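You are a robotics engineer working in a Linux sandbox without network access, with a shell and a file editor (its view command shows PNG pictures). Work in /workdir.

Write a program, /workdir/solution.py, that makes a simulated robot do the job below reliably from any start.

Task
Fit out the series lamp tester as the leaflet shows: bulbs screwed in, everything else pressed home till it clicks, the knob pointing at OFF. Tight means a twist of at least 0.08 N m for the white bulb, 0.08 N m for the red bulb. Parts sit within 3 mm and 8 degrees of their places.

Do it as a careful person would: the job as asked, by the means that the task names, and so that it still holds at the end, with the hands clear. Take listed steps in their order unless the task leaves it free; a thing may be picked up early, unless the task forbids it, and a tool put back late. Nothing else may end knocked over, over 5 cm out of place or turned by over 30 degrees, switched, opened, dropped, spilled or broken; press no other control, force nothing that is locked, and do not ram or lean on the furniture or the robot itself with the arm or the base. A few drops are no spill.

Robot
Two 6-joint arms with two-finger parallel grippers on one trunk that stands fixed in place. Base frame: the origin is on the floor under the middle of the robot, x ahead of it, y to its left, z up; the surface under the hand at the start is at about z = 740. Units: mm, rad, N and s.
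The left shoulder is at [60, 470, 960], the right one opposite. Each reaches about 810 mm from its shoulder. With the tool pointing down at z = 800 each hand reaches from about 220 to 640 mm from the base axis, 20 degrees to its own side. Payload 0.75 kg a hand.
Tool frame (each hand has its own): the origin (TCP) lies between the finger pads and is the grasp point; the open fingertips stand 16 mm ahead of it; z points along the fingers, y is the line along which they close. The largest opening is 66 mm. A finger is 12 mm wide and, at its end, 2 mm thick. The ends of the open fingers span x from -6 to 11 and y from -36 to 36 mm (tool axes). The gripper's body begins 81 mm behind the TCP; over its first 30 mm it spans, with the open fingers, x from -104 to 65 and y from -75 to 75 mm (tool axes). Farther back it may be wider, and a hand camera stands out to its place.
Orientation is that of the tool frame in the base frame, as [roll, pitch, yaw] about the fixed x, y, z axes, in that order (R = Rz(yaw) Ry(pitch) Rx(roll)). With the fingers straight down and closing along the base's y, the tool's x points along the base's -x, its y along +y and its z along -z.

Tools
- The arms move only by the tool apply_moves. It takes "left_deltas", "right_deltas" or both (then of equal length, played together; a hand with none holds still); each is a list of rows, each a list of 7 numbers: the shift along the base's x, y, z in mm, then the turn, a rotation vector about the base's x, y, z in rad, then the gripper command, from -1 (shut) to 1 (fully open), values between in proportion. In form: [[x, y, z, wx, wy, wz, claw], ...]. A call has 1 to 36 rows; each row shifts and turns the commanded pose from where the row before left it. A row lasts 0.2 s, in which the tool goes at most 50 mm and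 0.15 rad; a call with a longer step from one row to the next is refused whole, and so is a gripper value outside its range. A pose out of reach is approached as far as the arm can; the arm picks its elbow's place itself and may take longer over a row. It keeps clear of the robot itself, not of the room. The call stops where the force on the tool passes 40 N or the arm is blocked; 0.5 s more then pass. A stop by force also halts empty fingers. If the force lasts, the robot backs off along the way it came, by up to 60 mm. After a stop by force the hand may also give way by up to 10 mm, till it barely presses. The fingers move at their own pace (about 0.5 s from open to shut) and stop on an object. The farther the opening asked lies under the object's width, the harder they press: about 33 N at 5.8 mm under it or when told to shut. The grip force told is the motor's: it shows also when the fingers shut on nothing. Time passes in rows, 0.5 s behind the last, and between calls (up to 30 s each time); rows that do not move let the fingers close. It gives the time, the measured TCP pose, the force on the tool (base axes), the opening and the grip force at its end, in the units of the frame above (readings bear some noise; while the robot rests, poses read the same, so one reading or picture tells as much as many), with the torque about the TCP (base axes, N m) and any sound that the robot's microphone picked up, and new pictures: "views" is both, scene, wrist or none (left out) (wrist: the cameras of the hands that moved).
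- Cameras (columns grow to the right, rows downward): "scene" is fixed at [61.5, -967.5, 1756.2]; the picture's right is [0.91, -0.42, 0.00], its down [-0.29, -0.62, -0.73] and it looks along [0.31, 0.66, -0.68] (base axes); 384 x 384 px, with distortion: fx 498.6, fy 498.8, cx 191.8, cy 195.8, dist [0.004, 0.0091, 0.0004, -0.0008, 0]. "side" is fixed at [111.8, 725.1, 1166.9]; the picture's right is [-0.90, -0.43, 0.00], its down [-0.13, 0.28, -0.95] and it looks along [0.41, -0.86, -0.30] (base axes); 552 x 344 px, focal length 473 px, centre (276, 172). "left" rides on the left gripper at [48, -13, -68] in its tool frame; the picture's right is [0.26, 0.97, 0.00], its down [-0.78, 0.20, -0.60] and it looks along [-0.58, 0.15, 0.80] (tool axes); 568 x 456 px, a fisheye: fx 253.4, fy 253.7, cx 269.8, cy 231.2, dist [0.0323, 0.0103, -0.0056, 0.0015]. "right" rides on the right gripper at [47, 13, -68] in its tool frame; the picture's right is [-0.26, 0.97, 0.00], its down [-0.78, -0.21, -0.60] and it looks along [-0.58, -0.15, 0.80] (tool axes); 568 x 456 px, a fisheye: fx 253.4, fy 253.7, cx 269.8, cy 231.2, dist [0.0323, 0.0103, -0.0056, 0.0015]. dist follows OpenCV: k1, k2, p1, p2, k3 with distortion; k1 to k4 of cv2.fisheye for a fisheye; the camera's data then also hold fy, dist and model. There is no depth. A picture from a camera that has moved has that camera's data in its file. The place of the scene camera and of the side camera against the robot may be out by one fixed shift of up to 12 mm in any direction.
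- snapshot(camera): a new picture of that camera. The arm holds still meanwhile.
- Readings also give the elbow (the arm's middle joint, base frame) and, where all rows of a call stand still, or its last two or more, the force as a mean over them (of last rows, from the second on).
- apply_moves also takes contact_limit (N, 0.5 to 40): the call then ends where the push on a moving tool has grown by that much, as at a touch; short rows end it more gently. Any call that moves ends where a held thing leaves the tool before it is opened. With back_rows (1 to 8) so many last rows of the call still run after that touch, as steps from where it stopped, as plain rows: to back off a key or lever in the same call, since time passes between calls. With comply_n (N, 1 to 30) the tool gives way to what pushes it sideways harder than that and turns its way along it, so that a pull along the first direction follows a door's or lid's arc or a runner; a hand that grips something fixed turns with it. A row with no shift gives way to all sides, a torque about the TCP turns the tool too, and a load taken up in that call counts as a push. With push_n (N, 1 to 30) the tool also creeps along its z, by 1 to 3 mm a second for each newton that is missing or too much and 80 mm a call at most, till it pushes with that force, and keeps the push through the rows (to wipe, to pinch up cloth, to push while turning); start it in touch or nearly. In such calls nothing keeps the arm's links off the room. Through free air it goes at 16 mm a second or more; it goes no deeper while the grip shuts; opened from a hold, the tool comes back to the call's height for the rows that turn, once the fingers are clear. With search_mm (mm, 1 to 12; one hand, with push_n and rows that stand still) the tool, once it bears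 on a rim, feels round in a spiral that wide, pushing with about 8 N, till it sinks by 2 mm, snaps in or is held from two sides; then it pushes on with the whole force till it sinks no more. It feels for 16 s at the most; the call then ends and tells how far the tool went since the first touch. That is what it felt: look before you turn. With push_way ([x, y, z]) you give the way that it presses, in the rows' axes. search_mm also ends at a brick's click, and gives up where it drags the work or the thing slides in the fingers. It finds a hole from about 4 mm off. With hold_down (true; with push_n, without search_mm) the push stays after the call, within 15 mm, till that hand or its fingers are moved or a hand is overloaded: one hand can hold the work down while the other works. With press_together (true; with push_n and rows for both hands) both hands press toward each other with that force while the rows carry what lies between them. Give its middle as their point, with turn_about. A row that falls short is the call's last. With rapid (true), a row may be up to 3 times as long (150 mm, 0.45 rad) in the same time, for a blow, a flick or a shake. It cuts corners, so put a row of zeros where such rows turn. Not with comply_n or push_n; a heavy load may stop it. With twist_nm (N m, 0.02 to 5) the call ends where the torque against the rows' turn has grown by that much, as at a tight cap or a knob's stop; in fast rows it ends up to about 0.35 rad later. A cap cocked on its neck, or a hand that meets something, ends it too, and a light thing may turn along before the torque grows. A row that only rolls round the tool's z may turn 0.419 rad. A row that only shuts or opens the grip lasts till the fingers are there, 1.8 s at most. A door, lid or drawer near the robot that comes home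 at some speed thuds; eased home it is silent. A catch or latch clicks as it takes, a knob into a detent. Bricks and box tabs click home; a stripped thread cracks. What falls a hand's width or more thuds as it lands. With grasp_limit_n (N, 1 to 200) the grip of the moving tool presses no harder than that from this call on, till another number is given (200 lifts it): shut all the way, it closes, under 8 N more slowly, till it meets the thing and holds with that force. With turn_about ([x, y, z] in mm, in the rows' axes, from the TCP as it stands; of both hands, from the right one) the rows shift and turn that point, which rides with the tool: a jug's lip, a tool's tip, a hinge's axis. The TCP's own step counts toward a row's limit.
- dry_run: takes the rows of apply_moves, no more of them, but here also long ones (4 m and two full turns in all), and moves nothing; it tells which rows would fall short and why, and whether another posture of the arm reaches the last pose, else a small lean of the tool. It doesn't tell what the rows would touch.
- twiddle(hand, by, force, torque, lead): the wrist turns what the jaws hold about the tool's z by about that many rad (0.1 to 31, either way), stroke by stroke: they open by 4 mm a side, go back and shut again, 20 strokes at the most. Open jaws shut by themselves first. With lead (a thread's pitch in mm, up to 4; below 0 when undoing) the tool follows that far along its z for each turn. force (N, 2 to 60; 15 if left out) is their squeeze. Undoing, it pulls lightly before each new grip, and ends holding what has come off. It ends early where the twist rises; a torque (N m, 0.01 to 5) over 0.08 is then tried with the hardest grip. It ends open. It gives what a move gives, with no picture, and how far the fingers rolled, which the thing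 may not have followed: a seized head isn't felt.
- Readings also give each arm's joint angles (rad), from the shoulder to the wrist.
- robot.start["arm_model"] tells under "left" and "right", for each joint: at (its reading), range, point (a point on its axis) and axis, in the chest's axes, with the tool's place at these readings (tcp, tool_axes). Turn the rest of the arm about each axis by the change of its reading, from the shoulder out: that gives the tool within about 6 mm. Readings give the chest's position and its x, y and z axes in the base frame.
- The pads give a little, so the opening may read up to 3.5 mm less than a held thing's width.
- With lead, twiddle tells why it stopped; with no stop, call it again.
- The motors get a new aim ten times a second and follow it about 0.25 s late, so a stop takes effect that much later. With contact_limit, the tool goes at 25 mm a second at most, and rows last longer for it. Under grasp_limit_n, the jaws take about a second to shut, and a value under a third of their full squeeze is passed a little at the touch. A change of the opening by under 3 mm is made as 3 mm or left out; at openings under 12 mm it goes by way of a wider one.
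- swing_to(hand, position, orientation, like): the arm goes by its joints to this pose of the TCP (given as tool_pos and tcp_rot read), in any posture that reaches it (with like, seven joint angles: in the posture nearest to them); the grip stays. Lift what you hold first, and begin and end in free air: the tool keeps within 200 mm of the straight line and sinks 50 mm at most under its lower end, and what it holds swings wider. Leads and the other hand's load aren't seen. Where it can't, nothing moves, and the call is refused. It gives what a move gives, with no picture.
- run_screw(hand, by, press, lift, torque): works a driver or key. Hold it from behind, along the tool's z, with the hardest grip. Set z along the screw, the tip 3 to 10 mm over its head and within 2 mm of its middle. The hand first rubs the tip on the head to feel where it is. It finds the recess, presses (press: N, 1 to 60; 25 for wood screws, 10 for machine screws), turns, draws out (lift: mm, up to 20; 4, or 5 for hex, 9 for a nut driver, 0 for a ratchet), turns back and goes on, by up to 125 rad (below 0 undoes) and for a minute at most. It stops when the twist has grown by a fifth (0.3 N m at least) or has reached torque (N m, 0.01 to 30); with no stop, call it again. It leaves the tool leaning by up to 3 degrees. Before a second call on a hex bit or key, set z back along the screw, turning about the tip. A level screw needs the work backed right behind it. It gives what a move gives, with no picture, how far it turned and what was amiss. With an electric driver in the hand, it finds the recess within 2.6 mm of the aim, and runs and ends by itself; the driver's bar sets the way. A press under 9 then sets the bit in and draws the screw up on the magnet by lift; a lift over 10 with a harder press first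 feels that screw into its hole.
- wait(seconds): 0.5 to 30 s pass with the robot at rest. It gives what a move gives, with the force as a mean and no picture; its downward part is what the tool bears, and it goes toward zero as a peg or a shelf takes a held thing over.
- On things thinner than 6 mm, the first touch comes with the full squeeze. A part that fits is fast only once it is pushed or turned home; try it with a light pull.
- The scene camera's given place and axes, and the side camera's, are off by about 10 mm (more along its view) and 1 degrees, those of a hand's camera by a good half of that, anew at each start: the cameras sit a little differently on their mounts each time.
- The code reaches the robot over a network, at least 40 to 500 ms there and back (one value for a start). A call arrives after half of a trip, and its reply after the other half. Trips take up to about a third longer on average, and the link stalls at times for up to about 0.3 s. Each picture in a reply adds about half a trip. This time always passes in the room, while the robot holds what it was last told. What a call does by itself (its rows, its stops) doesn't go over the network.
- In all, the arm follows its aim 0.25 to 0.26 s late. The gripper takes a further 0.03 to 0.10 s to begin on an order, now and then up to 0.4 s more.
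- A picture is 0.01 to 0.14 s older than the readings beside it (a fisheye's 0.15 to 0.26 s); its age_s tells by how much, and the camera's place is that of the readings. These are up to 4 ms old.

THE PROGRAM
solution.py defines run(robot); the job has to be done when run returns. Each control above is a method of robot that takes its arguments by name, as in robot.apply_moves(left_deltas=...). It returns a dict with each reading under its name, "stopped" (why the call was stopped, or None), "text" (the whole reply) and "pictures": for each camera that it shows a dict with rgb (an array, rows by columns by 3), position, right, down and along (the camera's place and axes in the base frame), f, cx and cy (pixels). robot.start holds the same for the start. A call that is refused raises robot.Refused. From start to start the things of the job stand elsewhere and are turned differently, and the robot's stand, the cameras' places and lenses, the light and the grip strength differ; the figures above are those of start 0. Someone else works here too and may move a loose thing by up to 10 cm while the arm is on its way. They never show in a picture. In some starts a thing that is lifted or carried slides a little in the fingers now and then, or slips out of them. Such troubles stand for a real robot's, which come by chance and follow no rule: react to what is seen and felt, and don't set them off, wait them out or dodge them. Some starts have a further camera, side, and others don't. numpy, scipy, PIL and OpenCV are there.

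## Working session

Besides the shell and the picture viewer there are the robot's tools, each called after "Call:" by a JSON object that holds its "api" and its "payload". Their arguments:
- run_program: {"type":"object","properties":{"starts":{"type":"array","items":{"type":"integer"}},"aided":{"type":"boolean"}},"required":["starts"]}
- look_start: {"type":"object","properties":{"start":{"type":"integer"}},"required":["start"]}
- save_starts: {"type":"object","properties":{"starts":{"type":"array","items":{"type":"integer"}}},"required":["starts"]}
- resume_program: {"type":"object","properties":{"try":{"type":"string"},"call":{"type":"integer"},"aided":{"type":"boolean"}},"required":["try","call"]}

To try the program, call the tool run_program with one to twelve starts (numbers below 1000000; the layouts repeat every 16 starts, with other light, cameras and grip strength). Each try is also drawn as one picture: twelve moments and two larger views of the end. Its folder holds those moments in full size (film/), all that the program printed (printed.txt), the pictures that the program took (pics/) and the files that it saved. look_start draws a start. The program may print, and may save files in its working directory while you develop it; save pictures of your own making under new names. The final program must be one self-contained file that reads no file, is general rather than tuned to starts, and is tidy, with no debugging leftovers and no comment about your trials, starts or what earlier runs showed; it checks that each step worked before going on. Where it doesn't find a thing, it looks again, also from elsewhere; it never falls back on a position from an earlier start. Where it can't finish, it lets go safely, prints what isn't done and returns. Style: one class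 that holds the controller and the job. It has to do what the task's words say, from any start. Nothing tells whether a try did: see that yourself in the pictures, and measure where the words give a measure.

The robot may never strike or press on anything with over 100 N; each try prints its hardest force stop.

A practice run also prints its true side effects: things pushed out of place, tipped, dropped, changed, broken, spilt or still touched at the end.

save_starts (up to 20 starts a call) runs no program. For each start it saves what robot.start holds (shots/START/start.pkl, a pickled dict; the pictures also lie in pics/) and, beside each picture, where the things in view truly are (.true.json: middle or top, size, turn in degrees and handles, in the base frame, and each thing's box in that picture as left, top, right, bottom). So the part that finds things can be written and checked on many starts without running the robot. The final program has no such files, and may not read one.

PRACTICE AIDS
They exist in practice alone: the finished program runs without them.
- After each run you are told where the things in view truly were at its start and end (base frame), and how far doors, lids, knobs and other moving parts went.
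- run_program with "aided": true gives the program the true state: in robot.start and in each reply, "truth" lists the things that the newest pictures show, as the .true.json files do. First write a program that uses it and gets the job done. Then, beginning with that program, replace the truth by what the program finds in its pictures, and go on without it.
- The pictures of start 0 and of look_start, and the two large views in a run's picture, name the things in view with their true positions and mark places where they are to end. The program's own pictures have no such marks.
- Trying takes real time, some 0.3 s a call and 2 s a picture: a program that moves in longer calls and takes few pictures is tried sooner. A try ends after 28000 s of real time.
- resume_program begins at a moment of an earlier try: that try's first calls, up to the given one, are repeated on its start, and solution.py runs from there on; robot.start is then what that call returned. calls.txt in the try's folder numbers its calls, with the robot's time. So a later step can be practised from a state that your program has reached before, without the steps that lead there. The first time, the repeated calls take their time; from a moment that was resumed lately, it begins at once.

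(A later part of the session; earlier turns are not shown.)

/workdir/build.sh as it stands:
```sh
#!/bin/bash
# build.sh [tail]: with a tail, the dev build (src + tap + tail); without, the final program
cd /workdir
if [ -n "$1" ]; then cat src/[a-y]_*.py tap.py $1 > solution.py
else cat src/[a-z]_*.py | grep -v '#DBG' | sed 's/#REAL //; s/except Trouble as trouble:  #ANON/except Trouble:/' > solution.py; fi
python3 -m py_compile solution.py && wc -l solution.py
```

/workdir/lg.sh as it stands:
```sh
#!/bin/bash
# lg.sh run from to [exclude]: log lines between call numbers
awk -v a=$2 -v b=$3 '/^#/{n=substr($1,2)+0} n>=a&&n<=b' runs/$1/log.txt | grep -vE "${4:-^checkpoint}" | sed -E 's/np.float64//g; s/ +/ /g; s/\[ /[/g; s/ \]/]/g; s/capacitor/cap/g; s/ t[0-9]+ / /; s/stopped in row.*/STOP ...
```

```bash
cd /workdir; ./lg.sh 035_start68 205 310 "^checkpoint|rocked" 140; echo; ./lg.sh 035_start66 340 400 "^checkpoint|rocked|push" 140
```

```text
#205 at the grip [-0.72 0.64 0.8] 0.01 | F [4.8 2.7 -2.1] 46.0 
#206 gap 31.80 33 | F [4.1 2.4 -0.5] 31.8 
#208 in hand [0.83 0.71 -0.21 0.02 0.02 -0.01] 0.72 (err [-0. -1. 1.] tilt 93/90) | F [-0.6 0.2 -2.4] 31.8 
#210 in hand [-0.15 0.15 0.35 -0. -0. 0.] 0.23 (err [1. -0. -0.] tilt 0/2) | F [-2.4 -3.6 1.6] 31.8 
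#212 in hand [-0.08 0.09 0.13 0. -0.01 -0.] 0.27 (err [0. -1. -1.] tilt 1/2) | F [-1.7 -3.7 1.9] 31.8 
#215 touch [-0.33 0.09 12.22] | F [-1.5 -3.3 3.3] 31.8 
#216 wiggled [0.23 -0.22 7.93] | F [1.1 0.4 0.6] 31.8 
#217 push 7 3 [0.26 -0.39 1.65] 0.01 | F [0.2 -1.7 4.9] 31.8 
#218 push 11 9.30 [0.56 -0.24 1.22] 0.01 | F [0.2 -0. 11.3] 31.8 
#219 push 15 13.90 [0.43 -0.04 0.6] 0.01 | F [-0.4 -1.6 16.3] 31.8 
#220 eased [0.99 0.2 1.38] | F [-1.3 0.5 0.5] 31.8 
#222 press with right [0.24 0.24 -0.94] 0.01 3.00 | F [3.2 4.9 -2.7] 56.8 
#226 tip on [-0.52 0.33 2.09] 0.01 lean [-0.47 0.32 0.] | F [-2.4 -3.3 4.8] 0.0 
#227 push 10 6 [-0.7 0.91 1.68] 0.00 | F [-1.5 -1.8 10.8] 0.0 
#228 push 14 9.30 [-0.23 1.1 1.07] 0.01 | F [-6. -5.2 14.3] 0.0 
#229 push 18 13.10 [-0.54 0.52 0.18] 0.01 | F [-0.3 -0. 19.2] 0.0 snap
#235 confirm [0.24 0.47 0.64 0.11 -0.97 -0.24] 0.55 0.55 (err [0. 0. -0.] tilt 1/0) | F [5.9 2.6 -2.8] 66.0 
== link [-82. -45.] MB 297 cpu 34
#239 inspected [('link', 0.41)] (err [-1. -1. 0.] tilt 90/90) | F [3.6 3.1 -2.5] 66.0 
#239 plan link 2.73 right [0.26 -0.02 -0.97] skew [True, False] | F [3.6 3.1 -2.5] 66.0 
#241 before the grip [0.23 -0.05 0.12 -0. -0. 0.01] 0.56 0.86 0.60 | F [0.6 0.6 1.2] 46.0 
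#244 at the grip [0.09 -0.95 -0.62] 0.00 | F [-3.2 -1.8 1.8] 46.0 
#245 gap 32.20 33 | F [-3.2 -1.2 1.6] 32.2 
#247 in hand [5.34 -0.06 1.18 0. 0.21 -0.01] 0.62 (err [-1. -1. 3.] tilt 101/85) | F [2.6 1.5 -2.6] 32.2 
#250 in hand [-0.13 -0.33 0.37 0. 0. -0.01] 0.25 (err [-1. 1. -0.] tilt 1/16) | F [-1.3 -2.8 2.] 32.2 
#252 in hand [-0.04 -0.13 0.45 0. -0.02 -0.01] 0.36 (err [-1. -0. -1.] tilt 1/17) | F [-2.1 -4.9 2.5] 32.2 
#254 touch [-0.84 1.43 13.7] | F [-2.5 -3.6 4.7] 32.2 
#255 wiggled [-2.29 2.42 11.47] | F [-0.1 -0. 1.6] 32.0 
#256 push 7 3 [1.24 0.2 4.35] 0.02 | F [1.6 -2.4 6.6] 32.0 
#257 push 11 7.00 [2. -0.14 1.] 0.01 | F [2.4 -0.4 8.3] 31.8 
#258 push 15 13.30 [2.15 -0.17 0.81] 0.01 | F [1.8 -0.2 15.1] 31.8 
#259 eased [-0.26 2.25 0.95] | F [1.9 2.5 -2.] 31.8 
#261 press with right [0.34 0. -0.94] 0.01 3.00 | F [2. 5. -3.7] 56.8 
#265 tip on [-0.13 -0.02 -2.16] 0.01 lean [0.04 0.08 0.] | F [2.2 2.7 0.3] 0.0 
#266 push 10 6 [-2.14 -2.09 -9.1] 0.01 | F [0.6 0.9 1.3] 0.0 
#268 TROUBLE it doesn't click home | F [-0.4 -0.7 -2.6] 0.0 
#272 inspected [('link', 0.0)] ? (err [0. 3. -1.] tilt 3/0) | F [-0.5 0. 1.2] 66.0 
#274 inspected [('link', 0.0)] (err [0. 0. -0.] tilt 2/0) | F [6.2 8.6 0.3] 66.0 
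#276 inspected [('link', 0.0)] (err [0. 0. -1.] tilt 1/0) | F [2. 5.8 -2.6] 66.0 
#286 inspected [('link', 0.58)] (err [0. -0. 0.] tilt 92/90) | F [2.7 4.7 -1.6] 66.0 
#286 plan link 1.72 right [-0.03 0. -1.] [True] | F [2.7 4.7 -1.6] 66.0 
#288 before the grip [-0.06 -0.29 -0.03 0. -0. -0.] 0.60 0.77 0.31 | F [-5.2 -6.7 0.7] 46.0 
#290 at the grip [-1.13 0.33 0.43] 0.01 | F [-1.5 -2.5 1.3] 46.0 
#291 gap 31.80 33 | F [0.6 0. 4.7] 31.8 
#293 in hand [-0.5 1.26 1.09 0.01 -0.04 0.02] 0.30 (err [1. -1. -1.] tilt 90/90) | F [-0.1 -0.5 -2.7] 31.8 
#295 in hand [-0. 0.04 -0.34 0. 0.02 -0.] 0.29 (err [1. 0. 0.] tilt 1/1) | F [0.4 0.9 0.8] 31.8 
#297 in hand [-0.04 -0.04 0.12 -0. -0.01 -0.] 0.44 (err [1. -0. 0.] tilt 0/1) | F [-2.3 -4.7 2.6] 31.8 
#298 touch [0.95 -0.36 11.13] | F [-0.7 -2.7 4.3] 31.8 
#299 push 7 3 [0.78 0.66 1.53] 0.01 | F [-3.8 -4.9 8.2] 31.8 
#300 push 11 4.60 [0.76 0.81 1.51] 0.01 | F [-1.8 -2.1 8.4] 31.8 
#301 push 15 10.30 [0.77 0.92 1.21] 0.01 | F [-2.1 -1.6 13.2] 31.8 
#302 eased [1.66 0.52 1.64] | F [-2.4 -2. 0.9] 31.8 
#304 press with right [0.34 0. -0.94] 0.01 3.00 | F [2.3 4.8 -3.9] 56.8 
#308 tip on [0.28 0.61 2.02] 0.00 lean [-0.71 -0.03 0.] | F [-2.2 -2.8 5.1] 0.0 
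#309 push 10 6 [0.1 0.73 1.13] 0.00 | F [-7.1 -7.2 11.3] 0.0 
#310 push 14 8.30 [0.6 1.17 0.83] 0.00 | F [-4.2 -4.6 14.3] 0.0 

#347 confirm [0.39 0.08 -0. 1.31 0.37 0.02] 0.25 0.21 (err [0. 0. -0.] tilt 1/0) | F [9.2 4.9 0.3] 65.9 
== fuse [50. -115.] MB 297 cpu 44
#351 inspected [('fuse', 1.3), ('white bulb', 0.01)] (err [1. 0. -1.] tilt 90/87) | F [-7.8 0.6 0.6] 65.9 
#351 plan fuse 2.63 right [0.18 0.45 -0.88] skew [True, False] | F [-7.8 0.6 0.6] 65.9 
#353 before the grip [0.22 -0.26 0.19 -0.02 0. 0.] 0.73 0.94 0.50 | F [8.3 0.1 -2.1] 65.9 
#359 at the grip [-0.79 0.49 0.63] 0.01 | F [7.4 -0.1 -2.7] 65.9 
#360 gap 59.00 56 | F [5.1 -0. -0.3] 59.0 
#361 TROUBLE the fingers did not close on it | F [-4. -0.2 0.3] 65.9 
#366 inspected [('fuse', 0.84), ('white bulb', 0.0)] (err [0. 0. -1.] tilt 87/87) | F [-7.4 -3.8 0.8] 65.9 
#366 plan fuse 2.60 right [0.17 0.41 -0.89] skew [True, False] | F [-7.4 -3.8 0.8] 65.9 
#368 before the grip [0.08 0.07 0.15 -0. -0. -0.] 0.75 0.94 0.49 | F [0.9 0.2 1.4] 65.9 
#374 at the grip [0.8 -1.2 0.54] 0.01 | F [3.8 0. -2.3] 65.9 
#375 gap 59.20 56 | F [1.9 -0. -0.6] 59.2 
#376 TROUBLE the fingers did not close on it | F [3.3 0. -2.2] 65.9 
#381 inspected [('fuse', 0.9), ('white bulb', 0.01)] (err [1. 0. -1.] tilt 86/87) | F [5.6 2.6 -2.] 65.9 
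#381 plan fuse 2.62 right [0.17 0.4 -0.9] skew [True, False] | F [5.6 2.6 -2.] 65.9 
#383 before the grip [-0.14 -0.04 0.06 0. 0. -0.] 0.76 0.93 0.55 | F [-5.9 0.1 0.8] 65.9 
#386 at the grip [-0.02 0.33 -0.89] 0.00 | F [1.3 0.1 1.4] 65.9 
#387 gap 58.90 56 | F [-1.3 -0.7 3.2] 58.9 
#389 in hand [0.38 0.46 -0.84 -0.23 0.04 -0.35] 0.55 (err [0. -0. -1.] tilt 86/86) | F [-0.3 -0. -2.9] 58.9 
#391 in hand [-0.16 -0.02 0.58 0. 0.02 0.] 0.49 (err [1. 1. -2.] tilt 1/1) | F [-1.6 -0.5 0.7] 58.9 
#393 in hand [0.01 0.04 -0.12 -0. 0. -0.] 0.46 (err [0. 1. -1.] tilt 0/1) | F [1.1 0.3 1.1] 58.9 
#394 touch [-0.68 -0.39 9.23] | F [-2. -1. 2.6] 58.9 
#398 eased [-0.02 -0.52 5.38] | F [6.7 2.6 -1.5] 58.7 
#400 press with right [0. 0. -1.] 0.00 5.37 | F [-7.9 -1.1 0.8] 63.8 
```

```bash
cd /workdir && ./build.sh && python3 lint.py && sed -n 1,540p solution.py
```

```text
2384 solution.py
unused def run
undefined set()
longest [(140, 2305), (140, 1881), (140, 959), (140, 490), (139, 2205), (139, 784), (139, 513), (138, 1198)] 0
[(393, '# Per paint: hue (two log ratios), the way in which it varies most, its spread along and across that, its log brightness.'), (540, '# Cross-sections of a finger in tool axes: z, least x, greatest x, thickness.')]
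triple blanks 0 trailing 0
"""Fits out the series lamp tester: lens, knob, links, fuses, capacitors and bulbs, in the leaflet's order.

The hands' cameras tie each arm to a model of the tester, and find the loose parts by their paints and outlines. Each part
is taken (and set down on the way, where it lies the wrong way round), felt into its socket, and pressed till it clicks
or screwed till it is tight. Lengths are in mm, angles in rad, forces in N."""
from contextlib import suppress
from typing import NamedTuple

import cv2
import numpy as np
from scipy import ndimage
from scipy.spatial.transform import Rotation

# ---------------------------------------------------------------- geometry

EX, EY, EZ = np.eye(3)


def unit(v):
    v = np.asarray(v, float)
    return v / np.maximum(np.linalg.norm(v, axis=-1, keepdims=True), 1e-12)


def turn(w):
    """Rotation matrix of a rotation vector."""
    return cv2.Rodrigues(np.asarray(w, float))[0]


def rotvec(R):
    return Rotation.from_matrix(R[:3, :3]).as_rotvec()


def pose(R=np.eye(3), p=np.zeros(3)):
    T = np.zeros(np.broadcast_shapes(np.shape(R)[:-2], np.shape(p)[:-1]) + (4, 4))
    T[..., :3, :3], T[..., :3, 3], T[..., 3, 3] = R, p, 1
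    return T


def at(*p):
    return pose(p=np.array(p, float))


def inv(T):
    R = np.swapaxes(T[..., :3, :3], -1, -2)
    return pose(R, -(R @ T[..., :3, 3:])[..., 0])


def apply(T, pts):
    """The points under a pose, or under each of a stack of poses."""
    origin = T[..., :3, 3]
    return pts @ np.swapaxes(T[..., :3, :3], -1, -2) + (origin[..., None, :] if np.ndim(pts) > 1 else origin)


def shifted(T, d):
    return pose(T[..., :3, :3], T[..., :3, 3] + d)


def nudged(T, x):
    """T shifted by x[:3] and turned about its origin by x[3:], in its parent's axes."""
    return pose(turn(x[3:]) @ T[:3, :3], T[:3, 3] + x[:3])


def difference(A, B):
    """The nudge that takes B to A."""
    return np.r_[A[:3, 3] - B[:3, 3], rotvec(A[:3, :3] @ B[:3, :3].T)]


def turned_about(T, point, w):
    R = turn(w)
    return pose(R @ T[:3, :3], point + R @ (T[:3, 3] - point))


def frame(z, x_hint):
    """Axes with the given z, and x as near to the hint as possible."""
    z = unit(z)
    x = np.asarray(x_hint, float) - z * np.dot(x_hint, z)
    if np.linalg.norm(x) < 1e-6:
        x = np.cross(z, EY if abs(z[1]) < 0.9 else EX)
    x = unit(x)
    return np.c_[x, np.cross(z, x), z]


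def angle_between(a, b):
    return float(np.arccos(np.clip(np.dot(unit(a), unit(b)), -1, 1)))


def rot(axis, a):
    """The rotation about a coordinate axis (0, 1 or 2), for an angle or an array of angles."""
    R = np.zeros(np.shape(a) + (3, 3))
    i, j = (axis + 1) % 3, (axis + 2) % 3
    R[..., axis, axis], R[..., i, i], R[..., j, j], R[..., j, i], R[..., i, j] = 1, np.cos(a), np.cos(a), np.sin(a), -np.sin(a)
    return R


def rot_x(a):
    return rot(0, a)


def rot_y(a):
    return rot(1, a)


def rot_z(a):
    return rot(2, a)


def combinations(*values):
    return [g.ravel() for g in np.meshgrid(*values, indexing="ij")]


def around(n):
    return np.arange(n) * 2 * np.pi / n


def score_of(entry):
    return entry[-1]


class Chain:
    """Kinematics of one arm: waist, shoulder, elbow and a three-axis wrist. Takes stacks of postures and poses."""

    JOINTS = [0, 1, 3, 4, 5, 6]
    UPPER, BEND, FORE, HAND = np.hypot(300.0, 60.0), np.arctan2(60.0, 300.0), 300.0, 199.75

    def __init__(self, model, chest):
        self.shoulder = np.array(model["point"][1]) + chest
        self.sign = np.sign(model["axis"][0][2])
        self.low, self.high = np.array(model["range"])[self.JOINTS].T

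    def forward(self, q):
        q, s = np.moveaxis(q, -1, 0), self.sign
        waist = rot_z(s * q[0])
        upper, fore = waist @ rot_y(q[1] + self.BEND), waist @ rot_y(q[1] + q[2])
        R = fore @ rot_z(s * q[3]) @ rot_y(q[4]) @ rot_z(s * q[5])
        return pose(R, self.shoulder + self.UPPER * upper[..., 2] + self.FORE * fore[..., 2] + self.HAND * R[..., 2])

    def inverse(self, T):
        """The posture with the elbow up and the wrist bent down; out of reach, the arm is straight."""
        s = self.sign
        w = T[..., :3, 3] - self.HAND * T[..., :3, 2] - self.shoulder
        c = np.clip(((w * w).sum(-1) - self.UPPER ** 2 - self.FORE ** 2) / (2 * self.UPPER * self.FORE), -1, 1)
        bend, waist = np.arccos(c), np.arctan2(w[..., 1], w[..., 0])
        upper = np.arctan2(np.hypot(w[..., 0], w[..., 1]), w[..., 2]) - np.arctan2(self.FORE * np.sin(bend), self.UPPER + self.FORE * c)
        M = rot_y(-upper - bend) @ rot_z(-waist) @ T[..., :3, :3]
        return np.stack([s * waist, upper - self.BEND, bend + self.BEND, s * np.arctan2(M[..., 1, 2], M[..., 0, 2]),
                         np.arccos(np.clip(M[..., 2, 2], -1, 1)), s * np.arctan2(M[..., 2, 1], -M[..., 2, 0])], -1)

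    def margin(self, q):
        """How far, in rad, a posture is from the joints' ends, from a straight elbow and from a straight wrist."""
        limits = np.minimum(q - self.low, self.high - q).min(-1) - 0.03
        return np.minimum(limits, np.minimum(q[..., 2] - self.BEND - 0.3, q[..., 4] - 0.2))

    def lag(self, q, way):
        """How far a joint's aim is ahead of it when it has last moved that way: by its sag and by its friction."""
        elbow = 0.65 * np.sin(q[1] + q[2]) + 0.25 * self.forward(q)[:3, 2] @ rot_z(self.sign * q[0]) @ EX
        loads = np.array([0, 1.1 * np.sin(q[1] + self.BEND) + elbow, elbow, 0, 0, 0])
        return way * (np.array([0.003, 0.003, 0.002, 0.003, 0.002, 0.003]) + 0.0065 * np.abs(loads)) - 0.015 * loads


# ---------------------------------------------------------------- pictures

class Lens:
    """A fisheye's projection, in the camera's own axes."""

    def __init__(self, picture):
        self.f = np.array([picture["f"], picture.get("fy", picture["f"])])
        self.c = np.array([picture["cx"], picture["cy"]])
        self.k = np.array(picture["dist"])
        self.height, self.width = picture["rgb"].shape[:2]
        self.angles = np.linspace(0, 1.6, 400)
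        self.radii = self.radius(self.angles)
        v, u = np.mgrid[:self.height, :self.width]
        self.pixels = np.stack([u, v], -1).astype(float)
        self.rim = np.hypot(u - self.c[0], v - self.c[1]) > 1.15 * self.f[0]
        self.rim[[0, -1]] = self.rim[:, [0, -1]] = True

    def radius(self, a):
        a2, k = a * a, self.k
        return a * (1 + a2 * (k[0] + a2 * (k[1] + a2 * (k[2] + a2 * k[3]))))

    def project(self, P):
        r = np.maximum(np.hypot(P[..., 0], P[..., 1]), 1e-9)
        a = np.minimum(np.arctan2(r, P[..., 2]), 1.6)
        return P[..., :2] * (self.radius(a) / r)[..., None] * self.f + self.c

    def rays(self, uv):
        m = (np.asarray(uv, float) - self.c) / self.f
        r = np.maximum(np.hypot(m[..., 0], m[..., 1]), 1e-9)
        a = np.interp(r, self.radii, self.angles)
        return np.concatenate([m * (np.sin(a) / r)[..., None], np.cos(a)[..., None]], -1)


# ---------------------------------------------------------------- shapes

def spaced(length, step):
    n = max(1, int(length / step + 0.5))
    return (np.arange(n) + 0.5) / n


class Box:
    """An upright block; `bevel` rounds its edges, and `slots` are the mouths, as flat blocks, of holes through it."""

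    def __init__(self, x, y, z0, z1, size_x, size_y, paint, bevel=0.0, slots=()):
        self.centre = np.array([x, y, (z0 + z1) / 2])
        self.half = np.array([size_x, size_y, z1 - z0]) / 2
        self.paint, self.bevel, self.slots, self.reach = paint, bevel, slots, np.linalg.norm(self.half)

    def hit(self, eye, rays):
        d = np.where(np.abs(rays) < 1e-9, 1e-9, rays)
        mid, span = (self.centre - eye) / d, self.half / np.abs(d)
        near, far = (mid - span).max(1), (mid + span).min(1)
        ok = (near <= far) & (near > 0)
        if self.bevel:
            p = eye + rays * np.where(ok, (near + far) / 2, 0)[:, None]
            ok &= self.distance(p) < 0.1
        return np.where(ok, near, np.inf), np.full(len(rays), self.paint)

    def outline(self, eye, step):
        points, ways = [], []
        core = self.half - self.bevel
        e = eye - self.centre
        for a in range(3):
            if core[a] < 0.3:
                continue
            b, c = (a + 1) % 3, (a + 2) % 3
            for sb, sc in ((1, 1), (1, -1), (-1, 1), (-1, -1)):
                if (sb * e[b] > self.half[b]) == (sc * e[c] > self.half[c]):
                    continue
                t = spaced(2 * core[a], step)
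                p = np.zeros((len(t), 3))
                p[:, a], p[:, b], p[:, c] = (2 * t - 1) * core[a], sb * core[b], sc * core[c]
                out = unit(np.cross(np.eye(3)[a], p[0] - e))
                out *= np.sign(out[b] * sb + out[c] * sc)
                points.append(self.centre + p + self.bevel * out)
                ways.append(np.tile(np.eye(3)[a], (len(t), 1)))
        return points, ways

    def distance(self, P):
        d = np.abs(P - self.centre) - (self.half - self.bevel)
        distance = np.linalg.norm(np.maximum(d, 0), axis=-1) + np.minimum(d.max(-1), 0) - self.bevel
        for slot in self.slots:
            distance = np.maximum(distance, (slot.half - np.abs(P - slot.centre))[..., :2].min(-1))
        return distance

    def skin(self, step):
        p = np.stack(combinations(*[np.linspace(-h, h, int(2 * h / step) + 2) for h in self.half]), -1)
        p = p[(np.abs(p) > self.half - 1e-6).any(1)]
        core = np.clip(p, self.bevel - self.half, self.half - self.bevel)
        return self.centre + core + self.bevel * unit(p - core)


class Round:
    """An upright cylinder or cone; `bore` is (radius, depth, wall's paint, floor's paint)."""

    def __init__(self, x, y, z0, z1, radius, paint, top_radius=None, bore=None):
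        self.centre = np.array([x, y, (z0 + z1) / 2])
        self.half, self.paint, self.bore = (z1 - z0) / 2, paint, bore
        self.radii = (radius, radius if top_radius is None else top_radius)
        self.mean, self.slope = np.mean(self.radii), (self.radii[1] - radius) / (z1 - z0)
        self.reach = np.hypot(max(self.radii), self.half)

    def hit(self, eye, rays):
        e, (dx, dy, dz) = eye - self.centre, rays.T
        dz = np.where(np.abs(dz) < 1e-9, 1e-9, dz)
        r = self.mean + self.slope * e[2]
        a = dx * dx + dy * dy - (self.slope * dz) ** 2
        a = np.where(np.abs(a) < 1e-12, 1e-12, a)
        b = e[0] * dx + e[1] * dy - r * self.slope * dz
        disc = b * b - a * (e[0] ** 2 + e[1] ** 2 - r * r)
        side = (-b - np.sqrt(np.maximum(disc, 0))) / a
        t = np.where((disc > 0) & (side > 0) & (np.abs(e[2] + side * dz) <= self.half), side, np.inf)
        up = int(e[2] > 0)
        cap = ((2 * up - 1) * self.half - e[2]) / dz
        off = np.hypot(e[0] + cap * dx, e[1] + cap * dy)
        on_cap = (off <= self.radii[up]) & (cap > 0) & (abs(e[2]) > self.half)
        t = np.where(on_cap, cap, t)
        paint = np.full(len(rays), self.paint)
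        if self.bore and up:
            radius, depth, wall, floor = self.bore
            down = (self.half - depth - e[2]) / dz
            on_floor = np.hypot(e[0] + down * dx, e[1] + down * dy) < radius
            paint = np.where(on_cap & (off < radius), np.where(on_floor, floor, wall), paint)
        return t, paint

    def outline(self, eye, step):
        e = eye - self.centre
        rings = [(self.radii[1], self.half)] + ([(self.radii[0], -self.half)] if self.half > 0.3 else [])
        if self.bore:
            rings += [(self.bore[0], self.half), (self.bore[0], self.half - self.bore[1])]
        points, ways = [], []
        for r, z in rings:
            a = 2 * np.pi * spaced(2 * np.pi * r, step)
            points.append(self.centre + np.c_[r * np.cos(a), r * np.sin(a), np.full(len(a), z)])
            ways.append(np.c_[-np.sin(a), np.cos(a), 0 * a])
        c = (self.mean + self.slope * e[2]) / max(np.hypot(e[0], e[1]), 1e-6)
        if abs(c) < 1 and self.half > 0.9:
            z = (2 * spaced(2 * self.half, step) - 1) * self.half
            for a in np.arctan2(e[1], e[0]) + np.array([-1, 1]) * np.arccos(c):
                out = np.array([np.cos(a), np.sin(a), 0])
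                points.append(self.centre + np.outer(self.mean + self.slope * z, out) + np.outer(z, EZ))
                ways.append(np.tile(unit(EZ + self.slope * out), (len(z), 1)))
        return points, ways

    def distance(self, P):
        p = P - self.centre
        z = np.clip(p[..., 2], -self.half, self.half)
        dr, dz = np.hypot(p[..., 0], p[..., 1]) - self.mean - self.slope * z, np.abs(p[..., 2]) - self.half
        distance = np.hypot(np.maximum(dr, 0), np.maximum(dz, 0)) + np.minimum(np.maximum(dr, dz), 0)
        if self.bore:
            return np.maximum(distance, np.minimum(self.bore[0] - np.hypot(p[..., 0], p[..., 1]), p[..., 2] - self.half + self.bore[1]))
        return distance

    def skin(self, step):
        rings = [(self.mean + self.slope * z, z) for z in np.linspace(-self.half, self.half, int(2 * self.half / step) + 2)]
        for r, z in zip(self.radii, (-self.half, self.half)):
            rings += [(inner, z) for inner in np.arange(r - step, 0, -step)]
        return self.centre + np.concatenate([circle(r, z, step) for r, z in rings])


class Ball:
    def __init__(self, z, radius, paint):
        self.centre, self.reach, self.paint = np.array([0, 0, z], float), radius, paint

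    def hit(self, eye, rays):
        e = self.centre - eye
        b = rays @ e
        disc = b * b - e @ e + self.reach ** 2
        return np.where((disc > 0) & (b > 0), b - np.sqrt(np.abs(disc)), np.inf), np.full(len(rays), self.paint)

    def outline(self, eye, step):
        e = eye - self.centre
        c = min(self.reach / np.linalg.norm(e), 0.99)
        ring, R = circle(self.reach * np.sqrt(1 - c * c), self.reach * c, step), frame(e, EX)
        return [self.centre + ring @ R.T], [unit(np.cross(EZ, ring)) @ R.T]

    def distance(self, P):
        return np.linalg.norm(P - self.centre, axis=-1) - self.reach

    def skin(self, step):
        a = np.pi * spaced(np.pi * self.reach, step)
        return self.centre + np.concatenate([circle(self.reach * np.sin(b), self.reach * np.cos(b), step) for b in a])


def circle(radius, z, step):
    a = 2 * np.pi * spaced(2 * np.pi * radius, min(step, radius))
    return np.c_[radius * np.cos(a), radius * np.sin(a), np.full(len(a), z)]


class Solid:
    """A rigid thing made of boxes, cylinders and balls."""

    def __init__(self, pieces):
        self.pieces = pieces
        self.centres = np.array([p.centre for p in pieces])
        self.reaches = np.array([p.reach for p in pieces])

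    def cast(self, eye, rays):
        """For each ray: the distance to the thing, the piece that it meets and the paint there."""
        e = self.centres - eye
        along = e @ rays.T
        d2, r2 = (e * e).sum(1)[:, None], self.reaches[:, None] ** 2
        close = (d2 - along ** 2 < r2) & ((along > 0) | (d2 < r2))
        depth, piece, paint = np.full(len(rays), np.inf), np.full(len(rays), -1), np.full(len(rays), -1)
        for k in np.flatnonzero(close.any(1)):
            i = np.flatnonzero(close[k])
            t, p = self.pieces[k].hit(eye, rays[i])
            first = t < depth[i]
            i = i[first]
            depth[i], piece[i], paint[i] = t[first], k, p[first]
        return depth, piece, paint

    def outline(self, eye, spacing):
        """Points that may lie on an edge in a picture from `eye`, their tangents and their pieces."""
        points, ways, owners = [], [], []
        for k, piece in enumerate(self.pieces):
            p, w = piece.outline(eye, spacing * max(np.linalg.norm(piece.centre - eye), 0.6 * piece.reach))
            points += p
            ways += w
            owners += [np.full(len(q), k) for q in p]
        return np.concatenate(points), np.concatenate(ways), np.concatenate(owners)

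    def distance(self, P):
        return np.min([p.distance(P) for p in self.pieces], 0)

    def skin(self, step):
        return np.concatenate([p.skin(step) for p in self.pieces])


# ---------------------------------------------------------------- the things of the job

(CREAM, CHINA, STEEL, GREY, BLACK, BAKELITE, SLOT, WOOD, BOARD, TABLE, MAT, RED, ORANGE, SHELL, BRASS, YELLOW,
 GREEN, BLUE, ZINC, SHEEN) = range(20)
# Per paint: hue (two log ratios), the way in which it varies most, its spread along and across that, its log brightness.
PAINTS = np.array([
    [0.05, -0.18, -0.82, 0.025, 0.018, 4.97, 5.50], [0.03, -0.11, -0.92, 0.039, 0.018, 4.85, 5.56],
    [0.03, -0.09, -0.92, 0.050, 0.019, 4.44, 5.44], [0.08, -0.18, -1.35, 0.038, 0.021, 4.41, 5.02],
    [0.05, -0.14, -1.18, 0.189, 0.067, 3.26, 4.49], [0.045, -0.075, -0.9, 0.040, 0.022, 3.25, 4.9],
    [0.37, -0.36, -1.17, 0.164, 0.087, 2.63, 3.79], [0.32, -0.36, -1.06, 0.072, 0.025, 3.35, 4.67],
    [0.18, -0.35, -1.10, 0.036, 0.022, 4.19, 5.04], [0.18, -0.23, -1.00, 0.040, 0.019, 3.75, 4.97],
    [-0.17, -0.20, -0.16, 0.022, 0.021, 4.20, 4.80], [1.05, -0.22, -0.11, 0.298, 0.065, 3.70, 5.00],
    [0.55, -1.26, -1.48, 0.319, 0.065, 3.81, 4.92], [0.45, -1.00, -1.44, 0.456, 0.075, 3.47, 4.48],
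    [0.30, -0.86, -1.37, 0.112, 0.028, 3.86, 4.84], [0.21, -1.09, -1.53, 0.269, 0.030, 3.76, 5.18],
    [-0.46, -0.50, 0.71, 0.086, 0.032, 3.94, 5.08], [-0.37, 0.29, -0.43, 0.085, 0.024, 3.96, 5.17],
    [0.04, -0.10, -0.92, 0.050, 0.019, 4.20, 4.95], [0.0, -0.11, 0.0, 0.150, 0.120, 5.15, 5.60]], np.float32)
WARMER_IN_SHADE = np.float32(np.isin(np.arange(len(PAINTS)), (BAKELITE, WOOD)) * 0.12)
BOARD_TOP, PLATE = 9.0, 48.8
LAMPS = {"red bulb": (52.0, 40.0), "white bulb": (52.0, 115.0)}
CUPS = {"green capacitor": (-45.0, 20.0, 17.5, GREEN), "blue capacitor": (-45.0, 75.0, 15.0, BLUE),
        "yellow capacitor": (-45.0, 125.0, 12.5, YELLOW)}
JACKS = [(-12.0, -45.0), (-47.0, -45.0), (-82.0, -45.0)]
FUSE_BASES = [(50.0, -45.0), (50.0, -115.0)]
NEON, SHAFT = (4.0, -3.0), (-55.0, -118.0)
BULB_RINGS = [(75.0, 225.0), (75.0, 305.0)]
LINK_HOLDERS = [(-10.0, -225.0), (-55.0, -225.0), (-100.0, -225.0)]
FUSE_HOLDERS = [(70.0, -225.0), (70.0, -300.0)]


def tester():
    """The empty tester. It sets the bench's frame: the origin on the table under its middle, x away from its front."""
    z = PLATE
    pieces = [Box(0, 0, BOARD_TOP, z - 0.4, 210, 330, WOOD), Box(0, 0, z - 0.4, z, 200, 320, CREAM)]
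    for (x, y), ring in zip(LAMPS.values(), (RED, GREY)):
        pieces += [Round(x, y, z, z + 0.1, 33.5, ring), Round(x, y, z, z + 2.5, 28.7, CHINA),
                   Round(x, y, z + 2.5, z + 25, 20.8, CHINA, bore=(12.9, 20, SHELL, SHELL))]
    for x, y, r, paint in CUPS.values():
        pieces += [Round(x, y, z, z + 0.1, r + 7.5, paint),
                   Round(x, y, z, z + 13, r + 2.9, BLACK, bore=(r + 0.6, 12.8, BLACK, paint))]
    for x, y in JACKS:
        for side in (-9.5, 9.5):
            pieces += [Round(x, y + side, z, z + 15, 6.2, RED), Box(x, y + side, z + 15, z + 15.05, 4.3, 4.3, SLOT)]
    for x, y in FUSE_BASES:
        pieces += [Box(x, y, z, z + 15.6, 66, 32, CHINA)]
        pieces += [Box(x + side, y, z + 15.6, z + 15.65, 11, 3.1, SLOT) for side in (-18, 18)]
    pieces += [Round(*NEON, z, z + 2.4, 10.4, GREY), Round(*NEON, z + 2.4, z + 9.5, 4.3, STEEL),
               Round(*SHAFT, z, z + 2.1, 8, BRASS), Round(*SHAFT, z + 2.1, z + 14.4, 2.9, STEEL)]
    return Solid(pieces)


def job_board():
    """The board on which the tester stands, with its holders for the loose parts."""
    z = BOARD_TOP
    pieces = [Box(0, 0, 0, z, 250, 720, BOARD)]
    pieces += [Round(x, y, z, z + 17, 21.2, WOOD, bore=(15.2, 16.9, WOOD, WOOD)) for x, y in BULB_RINGS]
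    pieces += [Round(x, y, z, z + 3.5, r + 5.5, WOOD, bore=(r + 0.5, 3.4, WOOD, BOARD))
               for x, y, r in ((-75, 215, 12.5), (-20, 265, 15), (-75, 315, 17.5))]
    for x, y in LINK_HOLDERS:
        slots = [Box(x, y + side, z + 15, z + 15.05, 5.8, 5.8, SLOT) for side in (-9.5, 9.5)]
        pieces += [Box(x, y, z, z + 15, 18, 38, WOOD, slots=slots), *slots]
    for x, y in FUSE_HOLDERS:
        slots = [Box(x + side, y, z + 13, z + 13.05, 12.8, 5.8, SLOT) for side in (-18, 18)]
        pieces += [Box(x, y, z, z + 13, 60, 26, WOOD, slots=slots), *slots]
    pieces += [Round(x, -305, z, z + 8, 2.0, STEEL) for x in (-25, -90)]
    return Solid(pieces)


class Mark(NamedTuple):
    """Points on an end face. A mix of their tones, less that of any points beside them, passes `least`, and plainly so by `plain`."""

    points: np.ndarray
    beside: np.ndarray
    mix: tuple
    least: float
    plain: float


class Kind:
    """A sort of part. Its own frame has z up as it is fitted, and the origin in the middle of its main piece.

    spins: in how many turns about z it looks the same.  sockets: its fitted poses.  sink: how far it goes into them.
    pinches: (the axis that the jaws close along, the points that they may hold).  stands: what may be up when it is set down.
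    twins: turns that lay the main piece on itself but give the part another look.  mark: tells twins apart, unless prongs do.
    holders: its places on the board.  thread: how far it is screwed down from where it stands in its socket."""

    def __init__(self, name, pieces, spins, sockets, sink, pinches, stands, twins, mark=None, holders=(), thread=0.0):
        self.name, self.solid, self.paint, self.sink, self.mark, self.thread = name, Solid(pieces), pieces[0].paint, sink, mark, thread
        self.spins, self.twins, self.pinches = pose(rot_z(around(spins))), pose(np.array(twins)), pinches
        self.sockets, self.holders = ([at(*place) for place in places] for places in (sockets, holders))
        self.telling = EZ * (np.sign(mark.points[0, 2]) if mark else -1)
        self.round, self.turnable = not isinstance(pieces[0], Box), spins == 1
        self.rests = np.array([frame(up, EX).T for up in ([EX, EZ, -EZ] if self.round else [EX, EY, EZ, -EZ])])
        self.skin = self.solid.skin(4.0)
        self.skin = self.skin[self.solid.distance(self.skin) > -0.5]
        self.foot, self.top, self.size = self.skin[:, 2].min(), self.skin[:, 2].max(), np.linalg.norm(self.skin, axis=1).max()
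        self.stands = [pose(frame(up, EY).T, -(self.skin @ unit(up)).min() * EZ) for up in stands]
        bulk = [piece for piece in pieces if piece.distance(piece.centre) < -0.7]
        points = [piece.skin(1.5) for piece in bulk]
        paints, points = np.repeat([piece.paint for piece in bulk], list(map(len, points))), np.concatenate(points)
        chosen = np.random.default_rng(0).permutation(np.flatnonzero(self.solid.distance(points) > -0.3))[:160]
        points, self.dot_paints = points[chosen], paints[chosen]
        self.normals = np.float32(unit(np.stack([self.solid.distance(points + e) - self.solid.distance(points - e) for e in np.eye(3)], 1)))
        self.dots = np.float32(np.c_[points - 0.3 * self.normals, np.ones(len(points))])


def kinds():
    """The parts, in the leaflet's order."""
    def grid(x=(0,), y=(0,), z=(0,)):
        return np.stack(combinations(x, y, z), 1)

    ends = [np.eye(3), rot_x(np.pi)]
    red = (2 / 3, -1 / 3, 1)
    pointer = np.linspace([4, 0, 9.1], [13, 0, 9.1], 8)
    beside = np.concatenate([pointer @ rot_z(a) for a in (-0.9, -0.6, 0.6, 0.9)])
    made = [
        Kind("lens", [Round(0, 0, -6.7, 6.7, 9, ORANGE), Round(0, 0, 6.7, 9.9, 9, ORANGE, 5.5)],
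             spins=24, sockets=[(*NEON, PLATE + 9.1)], sink=7.1, pinches=[(EY, grid(z=(0, 3))), (EZ, grid(z=(1.6,)))],
             stands=[EZ, EX], twins=ends,
             mark=Mark(circle(7, -6.7, 2), circle(2.5, -6.7, 1), red, 0.07, 0.08)),
        Kind("knob", [Round(0, 0, -8.9, 8.9, 16, BAKELITE, 15.4), Box(8.2, 0, 8.9, 9.3, 12.5, 2.8, STEEL)],
             spins=1, sockets=[(*SHAFT, PLATE + 11.2)], sink=12.1,
             pinches=[(R @ EY, grid(z=(1,))) for R in rot_z(around(24)[:12])] + [(EZ, grid())],
             stands=[EZ, EX], twins=[end @ spin for end in ends for spin in rot_z(around(72))],
             mark=Mark(pointer, beside, red, 0.15, 0.25)),
        Kind("link", [Box(0, 0, -11.85, 11.85, 12.7, 32.7, BAKELITE, 2.4)] + [Round(0, y, -25.5, -11.85, 1.7, STEEL) for y in (-9.5, 9.5)],
             spins=2, sockets=[(x, y, PLATE + 27) for x, y in JACKS], sink=14.0,
             pinches=[(EY, grid(x=(-2, 2), z=(-2, 4))), (EX, grid(y=(-7, 0, 7), z=(0, 4))), (EZ, grid(x=(-2, 2), y=(-2, 0, 2)))],
             stands=[EX, EY, -EZ], twins=ends,
             holders=[(x, y, BOARD_TOP + 27) for x, y in LINK_HOLDERS]),
        Kind("fuse", [Box(0, 0, -11, 11, 55.9, 21.8, CHINA, 2.6)] + [Box(x, 0, -22.8, -11, 9.9, 1.6, BRASS) for x in (-18, 18)],
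             spins=2, sockets=[(x, y, PLATE + 26.6) for x, y in FUSE_BASES], sink=12.0,
             pinches=[(EY, grid(x=(-22, -11, 0, 11, 22), z=(0, 5))), (EX, grid(z=(0, 3))), (EZ, grid(y=(-3, 0, 3)))],
             stands=[EX, EY, -EZ], twins=rot_x(around(4)), holders=[(x, y, BOARD_TOP + 24) for x, y in FUSE_HOLDERS])]
    for name, (x, y, r, paint) in CUPS.items():
        hue = PAINTS[paint, :2]
        black_top = Mark(circle(r - 6, 25.3, 3), np.zeros((0, 3)), (*-hue / (hue @ hue), 0), -0.55, 0.06)
        made.append(Kind(name, [Round(0, 0, -25.3, 24.5, r, paint), Round(0, 0, 24.5, 25.3, r, paint, r - 0.8),
                                Round(0, 0, 25.3, 25.35, r - 2, BAKELITE)],
                         spins=24, sockets=[(x, y, PLATE + 25.5)], sink=12.8, pinches=[(EY, grid(z=(-10, 0, 8, 16))), (EZ, grid())],
                         stands=[EZ, EX], twins=ends, mark=black_top))
    for (name, place), paint in zip(LAMPS.items(), (RED, CHINA)):
        made.append(Kind(name, [Ball(0, 22.5, paint), Round(0, 0, -26.9, -11.3, 12.8, paint, 18), Round(0, 0, -46.2, -26.9, 12.8, ZINC),
                                Round(0, 0, -51.5, -46.2, 5.7, ZINC, 12.8)],
                         spins=24, sockets=[(*place, PLATE + 67)], sink=9.0, pinches=[(R @ EY, grid()) for R in rot_x([0, 0.35, 0.7])],
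                         stands=[(0.978, 0, 0.208)],
                         twins=ends[:1], holders=[(x, y, BOARD_TOP + 51.5) for x, y in BULB_RINGS], thread=10.7))
    return {kind.name: kind for kind in made}


# ---------------------------------------------------------------- the hand

# Cross-sections of a finger in tool axes: z, least x, greatest x, thickness.
```

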